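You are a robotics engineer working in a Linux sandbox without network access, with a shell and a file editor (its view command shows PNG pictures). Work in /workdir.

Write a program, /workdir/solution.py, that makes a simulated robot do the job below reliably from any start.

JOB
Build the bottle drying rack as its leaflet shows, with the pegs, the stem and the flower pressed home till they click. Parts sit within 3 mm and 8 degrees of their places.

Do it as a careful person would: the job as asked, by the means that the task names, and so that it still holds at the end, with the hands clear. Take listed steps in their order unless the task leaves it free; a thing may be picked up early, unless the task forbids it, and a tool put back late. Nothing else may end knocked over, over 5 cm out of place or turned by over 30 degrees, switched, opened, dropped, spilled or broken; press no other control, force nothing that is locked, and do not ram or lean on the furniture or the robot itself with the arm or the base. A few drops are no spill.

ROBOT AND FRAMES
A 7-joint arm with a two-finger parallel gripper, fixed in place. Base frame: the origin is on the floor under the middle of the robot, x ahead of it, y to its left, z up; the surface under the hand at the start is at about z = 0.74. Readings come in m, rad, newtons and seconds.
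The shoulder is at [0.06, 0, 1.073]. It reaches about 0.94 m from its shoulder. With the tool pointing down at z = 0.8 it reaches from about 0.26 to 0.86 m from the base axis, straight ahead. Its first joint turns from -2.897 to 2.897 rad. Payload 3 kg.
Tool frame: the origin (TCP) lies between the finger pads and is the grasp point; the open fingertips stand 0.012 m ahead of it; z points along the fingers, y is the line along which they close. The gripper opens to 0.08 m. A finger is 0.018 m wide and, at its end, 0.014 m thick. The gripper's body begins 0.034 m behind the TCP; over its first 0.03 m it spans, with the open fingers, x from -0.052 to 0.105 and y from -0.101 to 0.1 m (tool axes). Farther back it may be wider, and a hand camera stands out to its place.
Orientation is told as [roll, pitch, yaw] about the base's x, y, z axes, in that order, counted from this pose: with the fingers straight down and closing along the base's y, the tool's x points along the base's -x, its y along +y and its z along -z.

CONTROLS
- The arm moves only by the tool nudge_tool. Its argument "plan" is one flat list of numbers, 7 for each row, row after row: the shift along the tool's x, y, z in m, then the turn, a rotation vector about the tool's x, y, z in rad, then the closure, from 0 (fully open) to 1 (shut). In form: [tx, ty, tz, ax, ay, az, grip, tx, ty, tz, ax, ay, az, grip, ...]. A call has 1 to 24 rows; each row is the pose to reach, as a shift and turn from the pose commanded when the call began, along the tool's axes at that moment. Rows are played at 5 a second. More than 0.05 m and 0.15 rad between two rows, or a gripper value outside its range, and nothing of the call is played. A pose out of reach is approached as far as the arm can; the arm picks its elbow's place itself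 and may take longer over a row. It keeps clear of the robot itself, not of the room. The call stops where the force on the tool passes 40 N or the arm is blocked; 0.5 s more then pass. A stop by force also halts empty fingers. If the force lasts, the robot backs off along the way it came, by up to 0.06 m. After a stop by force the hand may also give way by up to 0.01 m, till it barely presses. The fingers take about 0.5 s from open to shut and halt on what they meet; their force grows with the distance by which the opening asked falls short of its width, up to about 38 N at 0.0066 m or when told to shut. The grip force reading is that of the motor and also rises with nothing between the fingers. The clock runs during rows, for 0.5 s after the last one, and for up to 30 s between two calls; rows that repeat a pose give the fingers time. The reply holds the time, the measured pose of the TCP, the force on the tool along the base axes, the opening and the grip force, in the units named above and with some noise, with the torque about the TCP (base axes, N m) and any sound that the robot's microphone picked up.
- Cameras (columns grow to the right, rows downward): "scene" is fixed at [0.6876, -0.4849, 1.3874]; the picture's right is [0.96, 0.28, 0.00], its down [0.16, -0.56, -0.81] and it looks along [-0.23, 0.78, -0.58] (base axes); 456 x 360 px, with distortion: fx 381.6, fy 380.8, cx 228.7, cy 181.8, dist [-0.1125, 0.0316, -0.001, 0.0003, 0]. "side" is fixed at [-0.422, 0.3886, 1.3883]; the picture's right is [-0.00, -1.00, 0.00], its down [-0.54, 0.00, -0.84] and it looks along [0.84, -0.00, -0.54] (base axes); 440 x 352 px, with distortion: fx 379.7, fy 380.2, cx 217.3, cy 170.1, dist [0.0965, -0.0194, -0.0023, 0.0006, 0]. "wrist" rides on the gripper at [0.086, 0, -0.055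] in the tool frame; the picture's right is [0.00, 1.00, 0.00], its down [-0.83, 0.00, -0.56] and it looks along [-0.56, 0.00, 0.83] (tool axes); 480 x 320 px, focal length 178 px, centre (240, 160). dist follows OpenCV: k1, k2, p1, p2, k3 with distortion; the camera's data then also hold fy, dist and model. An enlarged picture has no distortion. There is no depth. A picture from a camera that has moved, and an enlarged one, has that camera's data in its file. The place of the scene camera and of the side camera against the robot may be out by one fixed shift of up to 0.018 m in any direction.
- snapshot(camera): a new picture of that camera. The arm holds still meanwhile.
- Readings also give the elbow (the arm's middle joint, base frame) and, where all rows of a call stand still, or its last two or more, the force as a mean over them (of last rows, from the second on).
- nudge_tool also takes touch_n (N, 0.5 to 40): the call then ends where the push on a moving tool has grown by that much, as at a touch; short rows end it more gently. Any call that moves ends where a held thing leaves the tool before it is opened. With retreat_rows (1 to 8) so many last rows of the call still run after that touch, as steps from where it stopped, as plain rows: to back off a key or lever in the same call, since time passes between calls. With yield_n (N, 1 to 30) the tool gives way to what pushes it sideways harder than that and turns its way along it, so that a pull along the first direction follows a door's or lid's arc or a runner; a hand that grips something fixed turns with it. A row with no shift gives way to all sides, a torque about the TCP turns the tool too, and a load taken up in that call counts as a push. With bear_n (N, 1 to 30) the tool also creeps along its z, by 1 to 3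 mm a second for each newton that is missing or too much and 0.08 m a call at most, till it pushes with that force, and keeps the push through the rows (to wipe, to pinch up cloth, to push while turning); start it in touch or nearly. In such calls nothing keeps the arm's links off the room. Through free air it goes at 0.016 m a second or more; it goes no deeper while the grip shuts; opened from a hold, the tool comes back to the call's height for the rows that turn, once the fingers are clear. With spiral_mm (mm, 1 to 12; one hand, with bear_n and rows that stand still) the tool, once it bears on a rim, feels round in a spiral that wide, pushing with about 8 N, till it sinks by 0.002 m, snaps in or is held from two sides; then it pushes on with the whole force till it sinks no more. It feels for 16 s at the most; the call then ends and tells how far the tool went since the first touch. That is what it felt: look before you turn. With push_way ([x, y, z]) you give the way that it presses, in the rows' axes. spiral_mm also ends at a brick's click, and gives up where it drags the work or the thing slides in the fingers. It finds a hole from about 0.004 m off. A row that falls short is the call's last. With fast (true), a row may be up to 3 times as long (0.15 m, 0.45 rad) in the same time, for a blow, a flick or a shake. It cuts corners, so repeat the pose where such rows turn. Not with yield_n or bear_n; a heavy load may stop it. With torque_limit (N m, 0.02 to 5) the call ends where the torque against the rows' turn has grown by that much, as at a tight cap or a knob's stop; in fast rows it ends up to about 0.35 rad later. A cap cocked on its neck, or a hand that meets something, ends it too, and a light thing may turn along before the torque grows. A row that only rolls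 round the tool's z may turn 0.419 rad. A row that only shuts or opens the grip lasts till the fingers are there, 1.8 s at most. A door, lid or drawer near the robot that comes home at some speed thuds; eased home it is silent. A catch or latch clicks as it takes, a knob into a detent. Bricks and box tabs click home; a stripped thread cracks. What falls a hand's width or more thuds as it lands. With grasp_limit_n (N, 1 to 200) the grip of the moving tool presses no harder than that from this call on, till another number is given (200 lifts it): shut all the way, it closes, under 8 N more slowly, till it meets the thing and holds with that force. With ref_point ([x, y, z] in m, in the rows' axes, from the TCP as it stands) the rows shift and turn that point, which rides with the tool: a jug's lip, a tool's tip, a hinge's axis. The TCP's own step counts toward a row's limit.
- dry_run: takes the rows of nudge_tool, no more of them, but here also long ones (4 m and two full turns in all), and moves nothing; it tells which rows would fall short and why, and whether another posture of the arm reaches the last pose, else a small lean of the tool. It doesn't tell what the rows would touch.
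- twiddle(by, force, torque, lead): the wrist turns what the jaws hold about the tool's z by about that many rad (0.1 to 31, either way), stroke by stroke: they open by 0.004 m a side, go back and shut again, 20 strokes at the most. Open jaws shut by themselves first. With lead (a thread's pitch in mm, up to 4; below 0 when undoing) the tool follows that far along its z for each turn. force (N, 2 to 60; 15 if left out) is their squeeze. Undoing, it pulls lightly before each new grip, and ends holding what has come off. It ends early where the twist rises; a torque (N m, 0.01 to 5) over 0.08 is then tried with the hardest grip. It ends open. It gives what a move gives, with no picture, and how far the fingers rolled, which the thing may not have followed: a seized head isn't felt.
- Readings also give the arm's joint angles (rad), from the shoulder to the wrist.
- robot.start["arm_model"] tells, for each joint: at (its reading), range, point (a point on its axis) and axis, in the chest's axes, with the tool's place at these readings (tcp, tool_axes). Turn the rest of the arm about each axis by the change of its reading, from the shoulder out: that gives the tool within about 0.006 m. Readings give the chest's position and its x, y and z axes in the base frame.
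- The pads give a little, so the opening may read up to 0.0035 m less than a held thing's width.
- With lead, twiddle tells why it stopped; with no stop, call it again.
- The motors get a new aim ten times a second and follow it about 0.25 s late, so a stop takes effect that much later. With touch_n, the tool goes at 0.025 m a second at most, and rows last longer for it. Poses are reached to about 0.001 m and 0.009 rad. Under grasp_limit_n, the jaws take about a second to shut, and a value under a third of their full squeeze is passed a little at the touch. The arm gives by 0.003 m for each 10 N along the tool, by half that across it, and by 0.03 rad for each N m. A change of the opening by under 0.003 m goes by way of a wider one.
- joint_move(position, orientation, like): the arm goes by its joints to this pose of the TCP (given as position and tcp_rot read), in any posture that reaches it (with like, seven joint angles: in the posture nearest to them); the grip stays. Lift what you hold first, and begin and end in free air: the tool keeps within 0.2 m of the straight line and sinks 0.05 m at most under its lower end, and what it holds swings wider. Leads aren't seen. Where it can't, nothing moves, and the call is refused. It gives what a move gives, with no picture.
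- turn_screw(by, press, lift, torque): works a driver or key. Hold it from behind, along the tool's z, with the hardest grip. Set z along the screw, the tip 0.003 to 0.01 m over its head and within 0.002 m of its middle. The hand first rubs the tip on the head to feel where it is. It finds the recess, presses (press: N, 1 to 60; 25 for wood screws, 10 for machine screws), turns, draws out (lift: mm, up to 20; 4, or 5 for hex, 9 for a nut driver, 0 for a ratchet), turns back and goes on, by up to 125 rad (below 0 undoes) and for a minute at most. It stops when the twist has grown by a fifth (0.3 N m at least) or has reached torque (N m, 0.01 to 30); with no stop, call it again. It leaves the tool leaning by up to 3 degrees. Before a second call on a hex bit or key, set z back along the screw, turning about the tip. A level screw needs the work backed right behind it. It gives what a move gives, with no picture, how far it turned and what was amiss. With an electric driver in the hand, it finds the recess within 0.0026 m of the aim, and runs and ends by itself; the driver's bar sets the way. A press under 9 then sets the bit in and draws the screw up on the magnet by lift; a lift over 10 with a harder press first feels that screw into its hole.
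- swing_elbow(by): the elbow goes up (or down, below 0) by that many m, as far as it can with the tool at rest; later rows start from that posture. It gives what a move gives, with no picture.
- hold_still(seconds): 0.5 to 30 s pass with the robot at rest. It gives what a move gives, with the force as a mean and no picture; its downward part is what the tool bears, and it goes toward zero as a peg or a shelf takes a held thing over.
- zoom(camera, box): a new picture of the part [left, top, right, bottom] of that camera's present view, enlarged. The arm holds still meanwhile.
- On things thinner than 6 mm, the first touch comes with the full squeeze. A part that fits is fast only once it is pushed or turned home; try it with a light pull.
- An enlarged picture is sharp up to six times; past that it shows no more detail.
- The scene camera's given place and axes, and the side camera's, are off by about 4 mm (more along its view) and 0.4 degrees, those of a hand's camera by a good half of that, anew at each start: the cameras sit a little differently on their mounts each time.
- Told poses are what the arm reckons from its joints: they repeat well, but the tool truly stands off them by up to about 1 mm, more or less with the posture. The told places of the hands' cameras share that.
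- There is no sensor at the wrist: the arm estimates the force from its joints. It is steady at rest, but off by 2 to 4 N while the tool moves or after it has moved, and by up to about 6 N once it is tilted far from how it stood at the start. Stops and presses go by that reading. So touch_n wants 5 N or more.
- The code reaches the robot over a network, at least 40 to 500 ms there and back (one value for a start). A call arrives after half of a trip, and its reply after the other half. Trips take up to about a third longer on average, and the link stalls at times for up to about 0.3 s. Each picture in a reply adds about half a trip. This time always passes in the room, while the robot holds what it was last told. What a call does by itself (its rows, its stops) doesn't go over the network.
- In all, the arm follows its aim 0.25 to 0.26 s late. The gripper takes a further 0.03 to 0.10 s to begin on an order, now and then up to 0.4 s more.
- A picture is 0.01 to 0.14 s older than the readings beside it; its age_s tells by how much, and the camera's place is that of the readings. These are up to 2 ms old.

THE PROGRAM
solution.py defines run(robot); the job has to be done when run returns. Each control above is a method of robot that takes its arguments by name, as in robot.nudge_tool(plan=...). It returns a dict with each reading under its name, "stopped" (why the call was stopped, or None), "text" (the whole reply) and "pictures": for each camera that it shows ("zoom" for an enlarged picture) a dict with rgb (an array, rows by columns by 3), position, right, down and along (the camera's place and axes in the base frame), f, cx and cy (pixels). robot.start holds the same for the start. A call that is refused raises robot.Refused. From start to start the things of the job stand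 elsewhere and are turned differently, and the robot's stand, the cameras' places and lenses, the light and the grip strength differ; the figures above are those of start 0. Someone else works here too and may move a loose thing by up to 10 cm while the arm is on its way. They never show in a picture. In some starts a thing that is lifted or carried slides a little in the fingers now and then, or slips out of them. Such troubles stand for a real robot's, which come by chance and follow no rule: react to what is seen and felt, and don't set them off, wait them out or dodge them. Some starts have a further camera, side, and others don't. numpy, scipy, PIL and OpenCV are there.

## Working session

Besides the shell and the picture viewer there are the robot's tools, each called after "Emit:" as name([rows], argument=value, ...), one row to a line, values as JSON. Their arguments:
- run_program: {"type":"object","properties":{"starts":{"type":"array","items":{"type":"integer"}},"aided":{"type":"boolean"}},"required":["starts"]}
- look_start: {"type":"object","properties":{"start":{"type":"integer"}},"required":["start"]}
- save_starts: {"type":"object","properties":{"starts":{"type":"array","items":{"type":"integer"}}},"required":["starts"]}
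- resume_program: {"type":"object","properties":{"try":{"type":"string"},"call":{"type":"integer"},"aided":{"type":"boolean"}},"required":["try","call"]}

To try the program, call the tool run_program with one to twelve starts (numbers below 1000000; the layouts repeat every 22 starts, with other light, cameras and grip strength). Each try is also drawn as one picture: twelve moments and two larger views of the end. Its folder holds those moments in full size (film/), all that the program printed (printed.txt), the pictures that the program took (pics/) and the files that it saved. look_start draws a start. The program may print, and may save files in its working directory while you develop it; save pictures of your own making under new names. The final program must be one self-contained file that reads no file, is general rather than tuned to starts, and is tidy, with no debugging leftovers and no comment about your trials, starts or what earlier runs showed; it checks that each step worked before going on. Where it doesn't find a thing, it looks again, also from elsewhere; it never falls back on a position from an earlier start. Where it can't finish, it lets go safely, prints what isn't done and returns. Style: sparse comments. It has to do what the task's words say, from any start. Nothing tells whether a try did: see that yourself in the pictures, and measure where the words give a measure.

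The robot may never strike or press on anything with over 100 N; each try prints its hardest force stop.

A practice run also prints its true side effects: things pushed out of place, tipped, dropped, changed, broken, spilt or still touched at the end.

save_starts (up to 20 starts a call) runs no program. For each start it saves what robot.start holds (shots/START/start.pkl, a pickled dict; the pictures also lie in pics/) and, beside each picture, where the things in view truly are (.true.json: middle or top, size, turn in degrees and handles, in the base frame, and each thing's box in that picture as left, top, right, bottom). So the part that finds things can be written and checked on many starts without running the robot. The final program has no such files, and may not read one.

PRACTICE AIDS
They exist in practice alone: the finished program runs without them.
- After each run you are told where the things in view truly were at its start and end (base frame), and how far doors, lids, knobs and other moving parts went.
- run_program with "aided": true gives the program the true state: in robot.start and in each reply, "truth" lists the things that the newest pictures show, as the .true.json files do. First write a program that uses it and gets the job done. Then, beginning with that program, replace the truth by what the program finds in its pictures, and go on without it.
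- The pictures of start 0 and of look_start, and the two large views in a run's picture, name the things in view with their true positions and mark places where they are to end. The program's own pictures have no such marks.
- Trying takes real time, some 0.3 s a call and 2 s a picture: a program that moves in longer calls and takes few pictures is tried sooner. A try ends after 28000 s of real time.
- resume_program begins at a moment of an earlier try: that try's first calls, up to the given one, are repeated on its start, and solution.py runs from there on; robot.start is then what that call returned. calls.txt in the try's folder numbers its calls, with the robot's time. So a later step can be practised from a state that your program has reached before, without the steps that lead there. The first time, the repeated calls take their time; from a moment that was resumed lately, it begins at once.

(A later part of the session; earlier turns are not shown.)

```bash
cd /workdir && cat src/b_vision.py src/c_arm.py
```

```text
# ---------------------------------------------------------------- vision

def disc(radius):
    return cv2.getStructuringElement(cv2.MORPH_ELLIPSE, (2 * radius + 1,) * 2)


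def peaks(image, apart, count):
    found = np.argwhere((image == ndimage.maximum_filter(image, apart)) & (image > 0.04))
    return sorted(map(tuple, found), key=lambda peak: -image[peak])[:count]


class Camera:
    """What is learnt about the hand camera: its true place on the mount, and its colour cast."""

    def __init__(self, picture):
        self.f, self.size = picture['f'], np.array(picture['rgb'].shape[1::-1])
        self.mount = np.eye(4)
        self.grey = np.array([1.07, 1, 0.92])

    def box_around(self, points):
        """The part of the picture that holds the points, given in the tool frame."""
        q = apply(inv(MOUNT), points)
        pixels = np.clip(q[:, :2] / np.maximum(q[:, 2:], 0.01) * self.f + self.size / 2, 0, self.size)
        half = self.size / 2 * np.clip(((np.ptp(pixels, axis=0) + 16) / self.size).max(), 1 / 6, 0.98)
        centre = np.clip((pixels.min(0) + pixels.max(0)) / 2, half, self.size - half)
        return [float(x) for x in (*(centre - half), *(centre + half))]


class View:
    def __init__(self, camera, picture, tool, opening):
        self.camera, self.tool = camera, tool
        axes = np.array([picture['right'], picture['down'], picture['along']]).T
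        self.told = pose(rot(rotvec(axes)), picture['position'])
        self.f, self.centre = picture['f'], np.array([picture['cx'], picture['cy']]) - 0.5
        self.rgb = np.asarray(picture['rgb'], np.float32)[..., :3]
        lab = cv2.GaussianBlur(cv2.cvtColor(self.rgb / 255, cv2.COLOR_RGB2Lab), (0, 0), 1.)
        self.slopes = np.gradient(lab, axis=1), np.gradient(lab, axis=0)
        self.paint()
        self.clear = np.ones(self.rgb.shape[:2], np.float32)
        for block in hand_boxes(opening)[:7]:
            pixels = self.project(apply(tool, corners(block + [[-0.002], [0.002]])))[0]
            cv2.fillConvexPoly(self.clear, cv2.convexHull(np.round(pixels).astype(np.int32)), 0)

    def paint(self):
        """How well each pixel matches the parts' colours, a thin bright rim, and the wood or a tray."""
        log = np.log(cv2.GaussianBlur(self.rgb, (0, 0), 0.7) / self.camera.grey.astype(np.float32) + 8)
        a, b = log[..., 0] - log[..., 1], log[..., 1] - log[..., 2]
        pink = ramp(a - b, 0.12, 0.35) * ramp(a, 0.05, 0.2)
        green = ramp(b - a, 0.2, 0.5) * ramp(-a, 0.03, 0.2)
        yellow = ramp(b - 2.2 * a, 0.05, 0.35) * ramp(b, 0.3, 0.6) * ramp(a, -0.2, -0.08)
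        pale = ramp(a + b, -0.24, -0.12) * ramp(a + b, 0.42, 0.24) * ramp(abs(a - b), 0.25, 0.12)
        ridge = cv2.morphologyEx(log[..., 1], cv2.MORPH_TOPHAT, disc(3))
        self.colours = np.dstack([pink, green, yellow, pale, cv2.dilate(pale * ramp(ridge, 0.06, 0.2), disc(1))])
        wood = (a + b > 0.3) & (a > 0.03) & (b > a - 0.06) & (yellow < 0.5)
        self.tray = (a + b < -0.17) & (abs(a - b) < 0.16)
        self.bare = wood | self.tray

    @property
    def frame(self):
        return self.told @ self.camera.mount

    def project(self, points, mount=None):
        """Pixels of the points, and how many pixels a metre spans there."""
        q = apply(inv(self.frame if mount is None else self.told @ mount), points)
        scale = self.f / np.maximum(q[..., 2], 0.005)
        return q[..., :2] * scale[..., None] + self.centre, scale

    def without(self, points):
        """The view with the surfaces that the points stand for left out."""
        view = copy.copy(self)
        view.clear = self.clear.copy()
        for pixel, scale in zip(*self.project(points)):
            if scale < self.f / 0.03:
                cv2.circle(view.clear, np.round(pixel).astype(int).tolist(), int(0.004 * scale + 1), 0, -1)
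        return view

    def against(self, plate):
        """The view in which, on the grey plate that the points cover, only what is brighter counts as pale."""
        view, (pixels, scale) = copy.copy(self), self.project(plate)
        pixels = pixels[scale < self.f / 0.05]
        seen = self.sample(self.clear, pixels) > 0.99
        if seen.sum() > 10:
            green = self.rgb[..., 1]
            grey = ramp(green / np.median(self.sample(green, pixels[seen])), 1.22, 1.08)
            view.colours = self.colours.copy()
            view.colours[..., PALE] *= 1 - grey * cv2.fillConvexPoly(0 * grey, cv2.convexHull(np.int32(pixels)), 1)
        return view

    def since(self, earlier):
        """The view with colours only where it differs from an earlier one from about the same place."""
        view, table = copy.copy(self), shift(UP * TABLE)
        H = self.homography(table) @ inv(earlier.homography(table))
        before, clear = (cv2.warpPerspective(image, H, self.clear.shape[::-1]) for image in (earlier.rgb, earlier.clear))
        now, then = (np.log(cv2.GaussianBlur(image, (0, 0), 0.8) + 5) for image in (self.rgb, before))
        now -= np.median(now - then, axis=(0, 1))
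        change = np.maximum(now - cv2.dilate(then, disc(1)), cv2.erode(then, disc(1)) - now).max(-1)
        view.colours = self.colours * ramp(change, 0.03, 0.09)[..., None]
        view.clear = self.clear * cv2.erode(clear, disc(2))
        return view

    def sample(self, image, pixels, how=cv2.INTER_LINEAR):
        flat = np.clip(pixels, -50, 3000).reshape(-1, 2).astype(np.float32)
        rows = np.resize(flat, (len(flat) // 256 + 1, 256, 2))
        values = cv2.remap(image, rows, None, how).reshape(-1, *image.shape[2:])
        return values[:len(flat)].reshape(*pixels.shape[:-1], *image.shape[2:])

    def homography(self, plane):
        K = np.array([[self.f, 0, self.centre[0]], [0, self.f, self.centre[1]], [0, 0, 1]])
        return K @ (inv(self.frame) @ plane)[:3, [0, 1, 3]]

    def warp(self, image, plane, size):
        """The image as it falls on a plane, whose pose is scaled to cells."""
        H = self.homography(plane)
        ahead = H[2, 0] * np.arange(size[0]) + H[2, 1] * np.arange(size[1])[:, None] + H[2, 2] > 0.02
        flat = cv2.warpPerspective(image, H, size, flags=cv2.INTER_LINEAR | cv2.WARP_INVERSE_MAP)
        flat[~ahead] = 0
        return flat


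class Volume:
    """For the space over a rectangle of the table: how far the views agree on each colour."""
    STEP, RISE, MARGIN = 0.003, 0.004, 0.26

    def __init__(self, views, centre, size, allowed=True):
        self.views, self.centre, self.size, self.allowed, self.levels = views, centre, size, allowed, {}
        self.cells = tuple(int(side / self.STEP) for side in size)
        self.frame = centre @ shift([-size[0] / 2, -size[1] / 2, -centre[2, 3]])

    def plane(self, height):
        return self.frame @ pose(np.diag([self.STEP, self.STEP, 1]), UP * height)

    def places(self, mask):
        j, i = np.nonzero(mask)
        return apply(self.plane(0), np.c_[i, j, 0 * i])

    def table(self):
        """The cells where the table was seen bare, with the gaps that small things leave filled in."""
        bare = sum(view.warp(cv2.erode(view.bare * view.clear, disc(1)), self.plane(TABLE), self.cells)
                   for view in self.views)
        bare = cv2.morphologyEx(np.uint8(bare > 0.8), cv2.MORPH_OPEN, disc(1))
        patches = ndimage.label(cv2.morphologyEx(bare, cv2.MORPH_CLOSE, disc(3)))[0]
        largest = patches == 1 + np.bincount(patches.ravel(), minlength=2)[1:].argmax()
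        return cv2.morphologyEx(np.uint8(largest), cv2.MORPH_CLOSE, disc(14))

    def agreed(self, masks, height, share):
        """The cells at this height that lie within the masks in that share of the views."""
        plane = self.plane(height)
        votes = sum(view.warp((mask - np.float32(share)) * view.clear, plane, self.cells)
                    for view, mask in zip(self.views, masks))
        return np.uint8(votes > 0.1)

    def clearance(self, points):
        """How far the points are from anything that stands on the table."""
        free = cv2.morphologyEx(self.agreed([view.bare for view in self.views], TABLE, 0.7), cv2.MORPH_CLOSE, disc(1))
        return cKDTree(self.places(1 - free)[:, :2]).query(points[:, :2])[0]

    def rims(self):
        """Points on the raised edges of the trays."""
        trays = self.agreed([view.tray for view in self.views], TABLE + 0.008, 0.4) * self.allowed
        trays, edges = cv2.morphologyEx(trays, cv2.MORPH_OPEN, disc(2)), np.zeros_like(trays)
        for outline in cv2.findContours(trays, cv2.RETR_EXTERNAL, cv2.CHAIN_APPROX_SIMPLE)[0]:
            if cv2.contourArea(outline) * self.STEP ** 2 > 0.02:
                cv2.polylines(edges, [cv2.convexHull(outline)], True, 1)
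        return self.places(edges) + UP * (TABLE + 0.011)

    def level(self, k, colour):
        if (k, colour) not in self.levels:
            images = (cv2.merge([view.colours[..., colour] * view.clear, view.clear]) for view in self.views)
            total, seen = cv2.split(sum(view.warp(image, self.plane(k * self.RISE), self.cells)
                                        for view, image in zip(self.views, images)))
            level = (total / np.maximum(seen, 1.4)) ** 2
            self.levels[k, colour] = np.pad(np.uint8(level * 255), round(self.MARGIN / self.STEP))
        return self.levels[k, colour]

    def blobs(self, colour, count):
        """The points where the views agree most on the colour."""
        pad, layers = round(self.MARGIN / self.STEP), np.arange(1, 30) + round(TABLE / self.RISE)
        stack = np.array([self.level(k, colour)[pad:-pad, pad:-pad] for k in layers], np.float32)
        stack = ndimage.gaussian_filter(stack, (0.7, 1.5, 1.5)) * self.allowed / 255
        best, which = stack.max(0), stack.argmax(0)
        return [apply(self.plane(layers[which[j, i]] * self.RISE), np.array([i, j, 0]))
                for j, i in peaks(best, 15, count)]

    def cover(self, points, T):
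        """For each place on the table, the share of the tagged points that meet their colour."""
        total = np.zeros(self.cells[::-1], np.uint16)
        q = apply(T, points[:, :3])
        cells = np.round((q + [self.MARGIN, self.MARGIN, 0]) / [self.STEP, self.STEP, self.RISE]).astype(int)
        for (i, j, k), colour in zip(cells, points[:, 3].astype(int)):
            total += self.level(k, colour)[j:j + self.cells[1], i:i + self.cells[0]]
        return total / (255. * len(points))

    def scan(self, shape, attitudes, count):
        """The best places for the shape in any of the attitudes, as (score, pose)."""
        best, which = np.zeros(self.cells[::-1]), np.zeros(self.cells[::-1], int)
        for index, T in enumerate(attitudes):
            score = (self.cover(shape.inside, T) - self.cover(shape.around, T)) * self.allowed
            which[score > best] = index
            best = np.maximum(best, score)
        return [(best[j, i], self.frame @ shift([i * self.STEP, j * self.STEP, 0]) @ attitudes[which[j, i]])
                for j, i in peaks(best, 9, count)]


def hidden(points, eye, blockers):
    """Which of the points lie behind the blockers' points, seen from the eye."""
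    if not len(blockers):
        return np.zeros(len(points), bool)
    gap, nearest = cKDTree(unit(blockers - eye)).query(unit(points - eye), 6)
    ranges = np.r_[norm(blockers - eye, axis=1), np.inf][nearest]
    return ((gap * ranges < 0.004) & (ranges < norm(points - eye, axis=1)[:, None] - 0.003)).any(1)


def presence(thing, view, blockers):
    """How much of the thing's colour the view shows at its place; 1 if it cannot tell."""
    points, colours = apply(thing.pose, thing.shape.inside[:, :3]), thing.shape.inside[:, 3].astype(int)
    pixels = view.project(points)[0]
    seen = (view.sample(view.clear, pixels) > 0.99) & ~hidden(points, view.frame[:3, 3], blockers)
    match = view.sample(view.colours, pixels)[np.arange(len(points)), colours]
    return match[seen].mean() if seen.mean() > 0.5 else 1.


class Trace:
    """A shape's outline in one view, with the picture's edges that lie within reach across it."""

    def __init__(self, shape, T, view, mount, reach, blockers):
        self.view = view
        eye = (view.told @ mount)[:3, 3]
        points, along, out, colours = shape.outline(apply(inv(T), eye))
        pixels, scale = view.project(apply(T, points), mount)
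        keep = (view.sample(view.clear, pixels) > 0.99) & ~hidden(apply(T, points), eye, blockers)
        self.points, self.pixels, self.scale = points[keep], pixels[keep], scale[keep]
        tangent, outward = (view.project(apply(T, self.points + 1e-4 * d[keep]), mount)[0] - self.pixels
                            for d in (along, out))
        normal = unit(tangent)[:, ::-1] * [1, -1]
        self.normal = normal * np.where((normal * outward).sum(1, keepdims=True) < 0, -1, 1)
        self.gaps, self.weights = self.edges(reach, colours[keep])

    def edges(self, reach, colours):
        view, normal = self.view, self.normal[:, None]
        steps = np.linspace(-1, 1, 49) * np.maximum(reach, 2.5 / self.scale)[:, None]
        pixels = self.pixels[:, None] + normal * (steps * self.scale[:, None])[..., None]
        gx, gy = (view.sample(slope, pixels, cv2.INTER_CUBIC) for slope in view.slopes)
        nx, ny = normal[..., :1], normal[..., 1:]
        strength = norm(gx * nx + gy * ny, axis=-1) - 0.7 * norm(gy * nx - gx * ny, axis=-1)
        own = view.sample(view.colours, pixels - 2.5 * normal)[np.arange(len(colours)), :, colours]
        peak = (strength >= ndimage.maximum_filter1d(strength, 5, axis=1)) & (strength > 0.25)
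        peak[:, [0, -1]] = False
        weight = peak * strength / (abs(strength) + 1.2) * (0.15 + 0.85 * own) * view.sample(view.clear, pixels)
        best = np.argsort(-weight, axis=1)[:, :3]
        return np.take_along_axis(steps, best, 1), np.take_along_axis(weight, best, 1)

    def moved(self, T, mount):
        pixels = self.view.project(apply(T, self.points), mount)[0]
        return ((pixels - self.pixels) * self.normal).sum(1) / self.scale


def align(shape, views, place, size, reaches, blockers=()):
    """Lays the shape's outline on the pictures' edges.

    place(x) gives the shape's pose and the camera's mount; x has a standard normal prior.
    Returns x and the share of the outline that found its edge.
    """
    x = np.zeros(size)
    for reach in reaches:
        T, mount = place(x)
        traces = [Trace(shape, T, view, mount, reach, blockers) for view in views]
        gaps, weights, scale = (np.concatenate([getattr(t, name) for t in traces])
                                for name in ('gaps', 'weights', 'scale'))
        if len(gaps) < 15:
            return x, 0.
        J = np.array([np.concatenate([t.moved(*place(x + 1e-3 * e)) for t in traces]) for e in np.eye(size)]).T / 1e-3
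        noise = np.hypot(0.00015, 0.5 / scale)[:, None]
        step = search(x, J, gaps, weights, reach) if reach > 0.002 else np.zeros(size)
        for width in np.geomspace(reach / 3, reach / 6, 5):
            misfit = gaps - (J @ step)[:, None]
            spread = np.hypot(width, noise)
            match = weights * np.exp(-0.5 * (misfit / spread) ** 2)
            trust = 0.3 * match * match / (match.sum(1, keepdims=True) + 0.05) / spread ** 2
            step = np.linalg.solve(J.T * trust.sum(1) @ J + np.eye(size), J.T @ (trust * gaps).sum(1) - x)
        x = x + step
    return x, (weights * np.exp(-0.5 * (misfit / (2.5 * noise)) ** 2)).max(1).mean()


def search(x, J, gaps, weights, reach):
    """The step that brings most of the outline onto edges, by a random search that narrows."""
    some = rng.permutation(len(J))[:400]
    J, gaps, weights = (a[some].astype(np.float32) for a in (J, gaps, weights))
    spread = inv(J.T @ J / (len(J) * (0.5 * reach) ** 2) + np.eye(len(x)))
    steps = np.zeros((1, len(x)))
    for width in reach * np.array([0.25, 0.2, 0.15, 0.12, 0.1]):
        noise = rng.multivariate_normal(np.zeros(len(x)), spread, 300)
        steps = np.r_[steps, steps[rng.integers(len(steps), size=300)] + noise]
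        misfit = gaps - (steps.astype(np.float32) @ J.T)[..., None]
        score = 100 * (weights * np.exp(-0.5 * (misfit / np.float32(width)) ** 2)).max(2).mean(1)
        steps = steps[np.argsort(0.5 * ((x + steps) ** 2).sum(1) - score)[:20]]
        spread = spread * 0.4
    return steps[0]


def fit(shape, T, views, spread, reach, blockers=(), pivot=None):
    """Refines a pose; spread is its doubt as shift and turn along the pivot's axes."""
    pivot = shift(T[:3, 3]) if pivot is None else pivot
    rest = inv(pivot) @ T

    def place(x):
        return pivot @ twist(x * spread) @ rest, views[0].camera.mount

    x, quality = align(shape, views, place, 6, [reach, reach / 2, 0.001, 0.0007], blockers)
    return place(x)[0], quality


def locate(shape, T, views, spread, blockers=(), pivot=None, free=1):
    """Like fit, but while the match is poor it searches further and further off along the free axes."""
    spread = np.array(spread)
    best = fit(shape, T, views, spread, 0.003, blockers, pivot)
    for wider, reach in ((2, 0.007), (5, 0.014), (5, 0.024)):
        if best[1] < 0.6:
            rough = fit(shape, T, views, spread * (1 + wider * np.array(free)), reach, blockers, pivot)[0]
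            found = fit(shape, rough, views, spread, 0.003, blockers, pivot)
            best = found if found[1] > best[1] + 0.09 else best
    return best


def calibrate(camera, base, views):
    """Finds the base and the camera's true place on its mount together."""
    start, base = camera.mount, shift([*base[:2, 3], TABLE]) @ spin(heading(base[:3, 0]))

    def place(x):
        return (base @ twist(x[:6] * [0.005, 0.005, 0, 0.002, 0.002, 0.03]),
                start @ twist(x[6:] * [0.003, 0.003, 0.003, 0.004, 0.004, 0.004]))

    base, camera.mount = place(align(BASE, views, place, 12, [0.008, 0.005, 0.0025, 0.0012, 0.0008])[0])
    plate = apply(base, grid((0.015, -0.07, PLATE), (0.035, 0.0, PLATE), 0.01))
    greys = np.concatenate([view.sample(view.rgb, view.project(plate)[0]) for view in views])
    greys = greys[(greys.min(1) > 30) & (greys.max(1) < 250)]
    if len(greys) > 10:
        camera.grey = np.median(greys / greys[:, 1:2], axis=0)
    return base


# ---------------------------------------------------------------- arm

SHOULDER = np.array([0.06, 0, 1.073])
DOWN = pointing_down(0)[:3, :3]
WIDEST = 0.08
HIGH = 1.12
NEAREST, FARTHEST = 0.21, 0.713
UPPER_ARM, FOREARM = 0.3266, 0.3928
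WRIST_RANGE = Tube(-0.262, -0.152, 0.172, 0.075)


class Setback(Exception):
    """A step did not go as it should."""


def posture(tool):
    """The tool's tilt, and its yaw counted from the middle of the wrist's range."""
    tilt = unit(np.cross(tool[:3, 2], UP)) * np.arccos(np.clip(-tool[2, 2], -1, 1))
    return tilt, wrap(heading(rot(-tilt) @ -tool[:3, 0]) - heading(tool[:3, 3] - SHOULDER) - TURN / 8)


def stretch(tool):
    """The way from the shoulder to the wrist."""
    axis = tool[:3, 2]
    back = tool[:3, 3] - 0.207 * axis - SHOULDER
    return back - 0.088 * unit(back - axis * (back @ axis))


def forearm(tool):
    """Its direction from the wrist while the elbow is up, and how far the wrist is bent."""
    way = stretch(tool)
    span = min(norm(way), FARTHEST)
    angle = np.arccos((span ** 2 + FOREARM ** 2 - UPPER_ARM ** 2) / (2 * span * FOREARM)) + 0.21
    angle += np.arctan2(-way[2], norm(way[:2]))
    inward = -unit(way * [1, 1, 0])
    return inward * np.cos(angle) + UP * np.sin(angle), np.arctan2(-tool[2, 2], -tool[:3, 2] @ inward) - angle


def links(tool):
    """The wrist and the forearm, from the tool toward the shoulder."""
    axis, (up, bend) = tool[:3, 2], forearm(tool)
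    back = tool[:3, 3] - 0.207 * axis
    out = unit(axis * (up @ axis) - up) * np.sign(bend)
    wrist, left = back - 0.088 * out, np.cross(out, axis)
    return [Rod(back + 0.06 * axis, back - 0.04 * axis, 0.047), Rod(back, wrist, 0.051),
            Rod(wrist + 0.02 * left, wrist + 0.08 * left, 0.054),
            Rod(wrist + 0.07 * left, wrist + 0.25 * up + 0.03 * left, 0.055)]


def wrist_room(tool, points):
    """The gap that is left whichever way the wrist stands."""
    return WRIST_RANGE.distance(apply(inv(tool), points), hollow=True).min(initial=1)


def within_reach(tool, nearest=0., farthest=FARTHEST + 0.003):
    """The pose moved in or out as far as the arm needs."""
    way = stretch(tool)
    spread = np.clip(norm(way[:2]), nearest, np.sqrt(farthest ** 2 - way[2] ** 2))
    return shift(unit(way * [1, 1, 0]) * (spread - norm(way[:2]))) @ tool


def line(start, goal, step=0.04, swing=0.125):
    """Poses from the start to the goal that keep the arm and the wrist within their range."""
    (tilt, yaw), (last_tilt, last_yaw) = posture(start), posture(goal)
    a, b = start[:3, 3], goal[:3, 3]
    turn = abs(last_yaw - yaw) + norm(last_tilt - tilt) + norm((b - a)[:2]) / 0.3
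    count = int(np.ceil(max(norm(b - a) / step, turn / swing, 1)))
    path = []
    for t in np.arange(1, count + 1) / count:
        point = a + (b - a) * t
        upright = pointing_down(point, yaw + (last_yaw - yaw) * t + heading(point - SHOULDER) + TURN / 8)
        path.append(within_reach(pose(rot(tilt + (last_tilt - tilt) * t) @ upright[:3, :3], point)))
    return path


class Arm:
    """The robot's controls in terms of poses. `aim` is the pose last commanded."""

    def __init__(self, robot):
        self.robot, self.reading = robot, robot.start
        self.camera = Camera(robot.start['pictures']['wrist'])
        self.aim, self.trust = self.tool, 1
        self.opening = WIDEST
        self.clicked = False

    @property
    def tool(self):
        return pose(Rotation.from_euler('xyz', self.reading['tcp_rot']).as_matrix() @ DOWN, self.reading['position'])

    @property
    def width(self):
        return self.reading['grip_width']

    @property
    def push(self):
        return self.reading['ft_force'][2]

    def call(self, control, **arguments):
        try:
            reply = getattr(self.robot, control)(**arguments)
        except self.robot.Refused as refusal:
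            raise Setback(f'{control} was refused: {refusal}') from None
        self.clicked |= 'snap' in str(reply.get('heard'))
        return reply

    def plan(self, path):
        steps = [inv(self.aim) @ T for T in path]
        return [float(x) for T in steps for x in (*T[:3, 3], *rotvec(T[:3, :3]), 1 - self.opening / WIDEST)]

    def play(self, path, **options):
        """Runs through the poses; returns why it stopped, if it did."""
        for i in range(0, len(path), 24):
            rows = path[i:i + 24]
            self.reading = self.call('nudge_tool', plan=self.plan(rows), **options)
            short = 'out of reach' in self.reading['text'] and norm((self.tool - rows[-1])[:3] * [1, 1, 1, 10]) > 0.02
            if self.reading['stopped'] or short:
                self.aim, self.trust = self.tool, 1
                return self.reading['stopped'] or 'the place is out of reach'
            self.aim = rows[-1]

    def move(self, *goals, step=0.04):
        """Goes through the goals in straight lines, with a pause at each corner."""
        path = line(self.aim, goals[0], step)
        for goal in goals[1:]:
            if norm(goal - path[-1]) > 1e-4:
                path += [path[-1]] + line(path[-1], goal, step)
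        stopped = self.play(path)
        if stopped:
            raise Setback(stopped)
        miss = inv(self.aim) @ self.tool
        self.trust = min(self.trust + 1, 8)
        self.aim = self.aim @ twist(np.r_[miss[:3, 3], rotvec(miss[:3, :3])] / self.trust)

    def lift(self, height, step=0.02):
        self.move(raised(self.aim, height), step=step)

    def rise(self):
        self.lift(max(HIGH - self.aim[2, 3], 0), 0.04)

    def unwind(self, limit=1.1):
        """Turning the hand winds up the upper arm, which swings the elbow aside."""
        if abs(self.reading['joint angles'][2]) > limit:
            self.rise()
        joints = self.reading['joint angles']
        if abs(joints[2]) > limit:
            like = [heading(self.aim[:3, 3] - SHOULDER), joints[1] * np.cos(joints[2]), 0, joints[3], 0, joints[5],
                    -TURN / 8 - posture(self.aim)[1]]
            with contextlib.suppress(Setback):
                self.reading = self.call('joint_move', position=self.reading['position'],
                                         orientation=self.reading['tcp_rot'], like=[float(q) for q in like])
                self.aim, self.trust = self.tool, 1

    def feel(self, way, force, step=0.002):
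        """Goes slowly by this vector till something is touched; returns the length left."""
        start, trust, count = self.aim, self.trust, int(np.ceil(norm(way) / step))
        if not self.play([shift(way * (i + 1) / count) @ start for i in range(count)], touch_n=force):
            return 0.
        gone = (self.tool - start)[:3, 3] @ unit(way)
        self.aim, self.trust = shift(unit(way) * gone) @ start, min(trust, 3)
        return max(norm(way) - gone, 1e-4)

    def approach(self, goal):
        """Goes gently to the goal; tells whether something was touched on the way."""
        return bool(self.play(line(self.aim, goal, 0.005), touch_n=10))

    def spiral(self, force, width):
        """Feels round for a hole below, and presses into it."""
        down = [float(x) for x in -self.aim[2, :3]]
        self.play([self.aim] * 2, bear_n=force, spiral_mm=width * 1000, push_way=down)
        self.aim, self.trust = self.tool, 1

    def grip(self, opening):
        self.opening = min(opening, WIDEST)
        self.play([self.aim])

    def look(self, points=None):
        """A picture from the hand, enlarged around the points if there are any."""
        if points is None:
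            picture = self.call('snapshot', camera='wrist')['pictures']['wrist']
        else:
            frame = self.camera.box_around(apply(inv(self.tool), points))
            picture = self.call('zoom', camera='wrist', box=frame)['pictures']['zoom']
        return View(self.camera, picture, self.tool, self.width)
```

```bash
cd /workdir && cat src/d_scene.py
```

```text
# ---------------------------------------------------------------- scene

class Seat:
    """A part's place on the base. It enters there at the height of the mouth."""

    def __init__(self, shape, at, foot, mouth, clicks=False):
        self.shape, self.local, self.depth, self.clicks = shape, shift(np.r_[at, foot]), mouth - foot, clicks
        self.on_stem = mouth > SOCKET_TOP
        self.filled = False

    def offset(self, base, T):
        """A part's pose against the nearest right one."""
        return max((inv(base @ self.local @ turn) @ T for turn in self.shape.symmetries()), key=np.trace)


def rack_seats():
    """In the order of the leaflet."""
    top = 0.21
    return ([Seat(HOOP, at, PLATE, SOCKET_TOP) for at in HOOP_SEATS] + [Seat(POT, POT_SEAT, PLATE, 0.029)]
            + [Seat(shape, at, 0.021, SOCKET_TOP, True)
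               for shape, seats in ((SHORT, SHORT_SEATS), (TALL, TALL_SEATS), (STEM, [STEM_SEAT])) for at in seats]
            + [Seat(shape, STEM_SEAT, foot, top, shape is FLOWER)
               for shape, foot in ((WIDE, 0.105), (SLEEVE, 0.131), (NARROW, 0.171), (FLOWER, 0.199))])


def polar(radius, azimuth, height, pitch=0.2):
    return pointing_down(circle(azimuth) * radius + UP * height, azimuth, pitch)


def best_fit(fits):
    return max(fits, key=lambda found: found[1], default=(None, 0))


def right_way_up(pot, views):
    """The pot's open end is the one with the green band."""
    band = circle(np.arange(40) * TURN / 40) * 0.027 + UP * 0.068

    def green(T):
        return sum(view.sample(view.colours[..., GREEN], view.project(apply(T, band))[0]).sum() for view in views)

    return max(pot, pot @ raised(spin(TURN / 2, X), POT.height), key=green)


class Scene:
    """Where the base, the parts and the obstacles are."""

    def __init__(self, arm):
        self.arm = arm
        self.seats = rack_seats()
        self.base = self.leaflet = self.azimuth = self.free = None
        self.loose, self.shunned, self.first_views = [], [], []
        self.doubt = self.ridges = self.queried = joined([])

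    def built(self, base=None):
        base = self.base if base is None else base
        return [Thing(seat.shape, base @ seat.local) for seat in self.seats if seat.filled]

    def points(self, but=(), base=True):
        """The surfaces of all known things."""
        things = self.loose + self.built() + [self.leaflet] + [Thing(BASE, self.base)] * base
        return joined(thing.skin for thing in things if thing and thing not in but)

    def view_from(self, tool, points=None):
        self.arm.unwind()
        self.arm.move(within_reach(tool, NEAREST, FARTHEST - 0.01))
        return self.arm.look(points)

    def find_base(self, views):
        """Tells whether the views show the base, and takes over its place."""
        places = Volume(views, shift(X * 0.25), (1.2, 1.7)).scan(
            BASE, [raised(spin(a), TABLE) for a in BASE.turns(0.09)], 3)
        base, quality = best_fit(fit(BASE, T, views, [0.005, 0.005, 0.0003, 0.002, 0.002, 0.04], 0.008,
                                     joined(thing.skin for thing in self.built(T))) for _, T in places)
        if quality > 0.45:
            self.base = base
        return quality > 0.45

    def begin(self):
        self.arm.rise()
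        first = heading(self.arm.tool[:3, 3])
        views = []
        for azimuth in [first] + sorted(np.arange(-2, 3) * 0.6, key=lambda a: abs(a - first / 2)):
            views.append(self.view_from(polar(0.5, azimuth, HIGH)))
            if len(views) > 1 and self.find_base(views):
                break
        else:
            raise Setback('the base is not to be seen')
        self.azimuth = heading(self.base[:3, 3])
        self.first_views = views = self.sweep()
        self.find_base(views)
        self.calibrate(views)
        self.take_stock(views)

    def sweep(self, offset=0.):
        self.arm.rise()
        azimuth = self.azimuth + offset
        arcs = ([polar(0.5 + offset / 3, azimuth + a, HIGH) for a in np.linspace(-0.77, 0.77, 5)]
                + [polar(0.72 + offset / 5, azimuth + a, HIGH - 0.02) for a in np.linspace(0.58, -0.58, 4)])
        return [self.view_from(tool) for tool in arcs]

    def calibrate(self, views):
        """Circles over the base to learn how the camera sits on the hand."""
        centre, azimuth = self.base[:3, 3] * [1, 1, 0], heading(self.base[:3, 3])
        sockets = apply(self.base, BASE.inside[:, :3])
        self.arm.move(pointing_down(centre + UP * 1.1, azimuth - TURN / 4))
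        postures = [(0.95, yaw, 0) for yaw in np.arange(-1, 3) * TURN / 4] + [(0.99, 0, 0.5), (0.99, 0, -0.2)]
        close = [self.view_from(pointing_down(centre + UP * z, azimuth + yaw, pitch), sockets)
                 for z, yaw, pitch in postures]
        self.base = calibrate(self.arm.camera, self.base, close + views[5:])
        if min(fit(BASE, self.base, [view], [0.0005] * 6, 0.002)[1] for view in close) < 0.45:
            self.arm.camera.mount = np.eye(4)
            raise Setback('the pictures of the base do not agree')
        for view in views:
            view.paint()

    def survey(self):
        views = self.sweep()
        self.find_base(views)
        self.take_stock(views, [view.since(first) for view, first in zip(views, self.first_views)])

    def circle_round(self, centre, points=None):
        """Three views of a place, from high enough to pass over everything."""
        self.arm.rise()
        yaws = heading(centre) + np.array([-1., 0, 1])
        reach = np.clip(norm(centre[:2]) - 0.6, 0.08, 0.2)
        return [self.view_from(pointing_down(centre * [1, 1, 0] - circle(yaw) * reach + UP * 1.08, yaw, 0.2), points)
                for yaw in yaws]

    def take_stock(self, views, changes=()):
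        """Finds the parts afresh, and looks from elsewhere if some are missing."""
        volume = Volume(views, spin(self.azimuth) @ shift(X * 0.56), (0.85, 1.5))
        places = volume.scan(LEAFLET, [raised(spin(a), TABLE) for a in np.arange(-0.9, 0.9, 0.06)], 2)
        T, quality = best_fit(fit(LEAFLET, T, views, [0.02, 0.02, 0.001, 0.002, 0.02, 0.06], 0.02) for _, T in places)
        if quality > 0.3:
            self.leaflet = Thing(LEAFLET, T)
        self.map_table(volume)
        former, self.loose = self.loose, []
        self.seek(volume, changes, former)
        if any(self.missing(seat.shape) for seat in self.seats):
            views = self.sweep(rng.choice([-1, 1]) * rng.uniform(0.1, 0.25))
            self.seek(Volume(views, volume.centre, volume.size, volume.allowed), (), former)
        if not changes:
            holders = [apply(thing.pose, HOLDERS[thing.shape]) for thing in self.loose if thing.shape in HOLDERS]
            self.ridges = joined([volume.rims(), *holders])

    def seek(self, volume, changes, former):
        """A part that seems to stand in a new place may have fallen, so it gets a closer look."""
        spots = {}
        for shape in dict.fromkeys(seat.shape for seat in self.seats if self.missing(seat.shape)):
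            spots[shape] = []
            for thing in self.find_standing(shape, volume):
                if not changes or any(norm(thing.middle - old.middle) < 0.008 and lean(old.pose) < 0.2 for old in former):
                    self.loose.append(thing)
                else:
                    spots[shape].append(thing.middle)
        for old in former:
            if self.missing(old.shape) and all(norm(old.middle - thing.middle) > 0.012 for thing in self.loose):
                T, quality = fit(old.shape, old.pose, volume.views, [0.001] * 3 + [0.02] * 3, 0.002, self.points())
                note('kept?', old.shape.name, round(quality, 2), six(inv(old.pose) @ T))
                if quality > 0.45:
                    self.loose.append(Thing(old.shape, T))
        for shape in spots:
            if self.missing(shape):
                self.find_fallen(shape, spots[shape], volume, changes)

    def missing(self, shape):
        return (sum(seat.shape is shape and not seat.filled for seat in self.seats)
                - sum(thing.shape is shape for thing in self.loose))

    def map_table(self, volume):
        """Parts are sought on the table; what borders it, except in front, may be a wall."""
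        table = volume.table()
        outline = apply(inv(volume.plane(0)) @ self.base, corners(box((-0.18, 0.18), (-0.12, 0.12), (0, 0))))
        cv2.fillConvexPoly(table, cv2.convexHull(np.int32(outline[:, :2])), 1)
        volume.allowed = cv2.dilate(table, disc(4))
        lattice = np.zeros_like(table)
        lattice[::5, ::5] = 1
        bare = volume.places(table & lattice)
        beyond = volume.places(cv2.dilate(table, disc(45)) & (1 - table) & lattice)
        back = max(circle(np.arange(0, TURN, 0.02)), key=lambda way: np.quantile(bare @ way, 0.005))
        beyond = beyond[beyond @ back > np.quantile(bare @ back, 0.005) + 0.03]
        if self.leaflet:
            x, y, _ = apply(inv(self.leaflet.pose), beyond).T
            beyond = beyond[(x < -0.03) | (abs(y) > 0.24)]
        self.doubt = joined(beyond + UP * z for z in (0.81, 0.84, 0.87))
        beside = apply(shift(self.base[:3, 3]) @ spin(heading(-back)), grid((-0.05, -0.45, 0), (0.15, 0.45, 0), 0.015))
        merit = np.minimum(volume.clearance(beside), 0.12) - 2 * (norm(beside[:, :2], axis=1) - 0.58) ** 2
        self.free = beside[merit.argmax()]

    def find_standing(self, shape, volume):
        wanted, found = self.missing(shape), []
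        taken = self.built() + [thing for thing in self.loose if thing.shape is shape]
        for score, T in volume.scan(shape, [raised(spin(a), TABLE + 0.003) for a in shape.turns(0.2)], wanted + 8):
            vacant = all(norm(thing.middle - apply(T, shape.middle)) > 0.02 for thing in taken)
            if score > 0.25 and vacant and len(found) < wanted + 3:
                starts = [T @ spin(a) for a in shape.turns(0.4)] if shape is FLOWER else [T]
                T, quality = best_fit(fit(shape, start, volume.views, [0.004, 0.004, 0.003, 0.06, 0.06, 0.2], 0.005)
                                      for start in starts)
                found.append((score * quality, Thing(shape, T)))
        found.sort(key=lambda pair: -pair[0])
        return [thing for merit, thing in found[:wanted] if merit > 0.22]

    def unexplained(self, views):
        sockets = apply(self.base, BASE.skin[BASE.skin[:, 2] > PLATE])
        known = np.r_[self.points([self.leaflet], base=False), sockets]
        return [view.without(known) for view in views]

    def leftover(self, views, *region):
        plate = apply(self.base, BASE.skin[BASE.skin[:, 2] <= PLATE])
        return Volume([view.against(plate) for view in self.unexplained(views)], *region)

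    def find_fallen(self, shape, spots, whole, changes):
        """Seeks the part in any attitude where the known things leave its colour unexplained."""
        plain, fresh = (self.leftover(views, whole.centre, whole.size, whole.allowed) for views in (whole.views, changes))
        places = plain.scan(shape, shape.attitudes((0.1, 0.8, TURN / 4, TURN / 2), np.arange(0, TURN, 0.26), [0.008]), 8)
        spots = spots + (fresh.blobs(shape.colour, 3) if changes else []) + [apply(T, shape.middle) for _, T in places]
        visited, doubtful = [], []
        for spot in spots:
            if self.missing(shape) and len(visited) < 5 and all(norm((spot - other)[:2]) > 0.04 for other in visited):
                visited.append(spot)
                T, quality = self.examine(shape, spot, changes)
                note('examined', shape.name, spot, round(quality, 2), T is not None and (T[:3, 3], round(np.degrees(lean(T)))))
                if quality > 0.62:
                    self.loose.append(Thing(shape, T))
                elif quality > 0.47:
                    doubtful.append((T, quality))
        if doubtful and self.missing(shape):
            self.loose.append(Thing(shape, best_fit(doubtful)[0]))

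    def examine(self, shape, spot, changes):
        around = spot + circle(np.arange(8) * TURN / 8) * (0.035 + 0.6 * shape.height)
        close = self.circle_round(spot, around)
        views = self.unexplained(close)
        supports = 0.002, 0.02, max(0.032, spot[2] - TABLE - 0.015)
        volumes = [self.leftover(each, shift(spot), [0.08 + shape.height] * 2)
                   for each in [close, [*close, *changes]][:1 + bool(changes)]]
        places = [shift(spot - shape.middle)]
        for ways in np.split(np.arange(40) * TURN / 40, 4):
            attitudes = shape.attitudes((0.1, 0.4, 0.75, 1.1, 1.35, TURN / 4, 1.8, 2.5, TURN / 2), ways, supports)
            places += [T for volume in volumes for _, T in volume.scan(shape, attitudes, 2)]

        def settle(starts):
            spread = np.array([0.003, 0.003, 0.003, 0.06, 0.06, 0.06])
            rough = [fit(shape, T, views, 3 * spread, 0.01, pivot=shift(apply(T, shape.middle))) for T in starts]
            return best_fit(locate(shape, T, views, spread, pivot=shift(apply(T, shape.middle)))
                            for T, _ in sorted(rough, key=lambda found: -found[1])[:3])

        first = settle(places)
        end_for_end = [first[0] @ raised(spin(TURN / 2, X), z) for z in np.linspace(0.3, 1.7, 15) * shape.height]
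        T, quality = best_fit([first, settle(end_for_end)])
        return right_way_up(T, close) if shape is POT else T, quality

    def check(self, view, target):
        """Makes sure that the loose parts around the target are still where they were."""
        for thing in self.loose:
            close = thing is not target and norm((thing.middle - target.middle)[:2]) < 0.25
            if close and not len(near(self.queried, thing.middle, 0.01)) and presence(thing, view, self.points([thing])) < 0.3:
                self.queried = np.r_[self.queried, [thing.middle]]
                raise Setback(f'the {thing.shape.name} has been moved')
```

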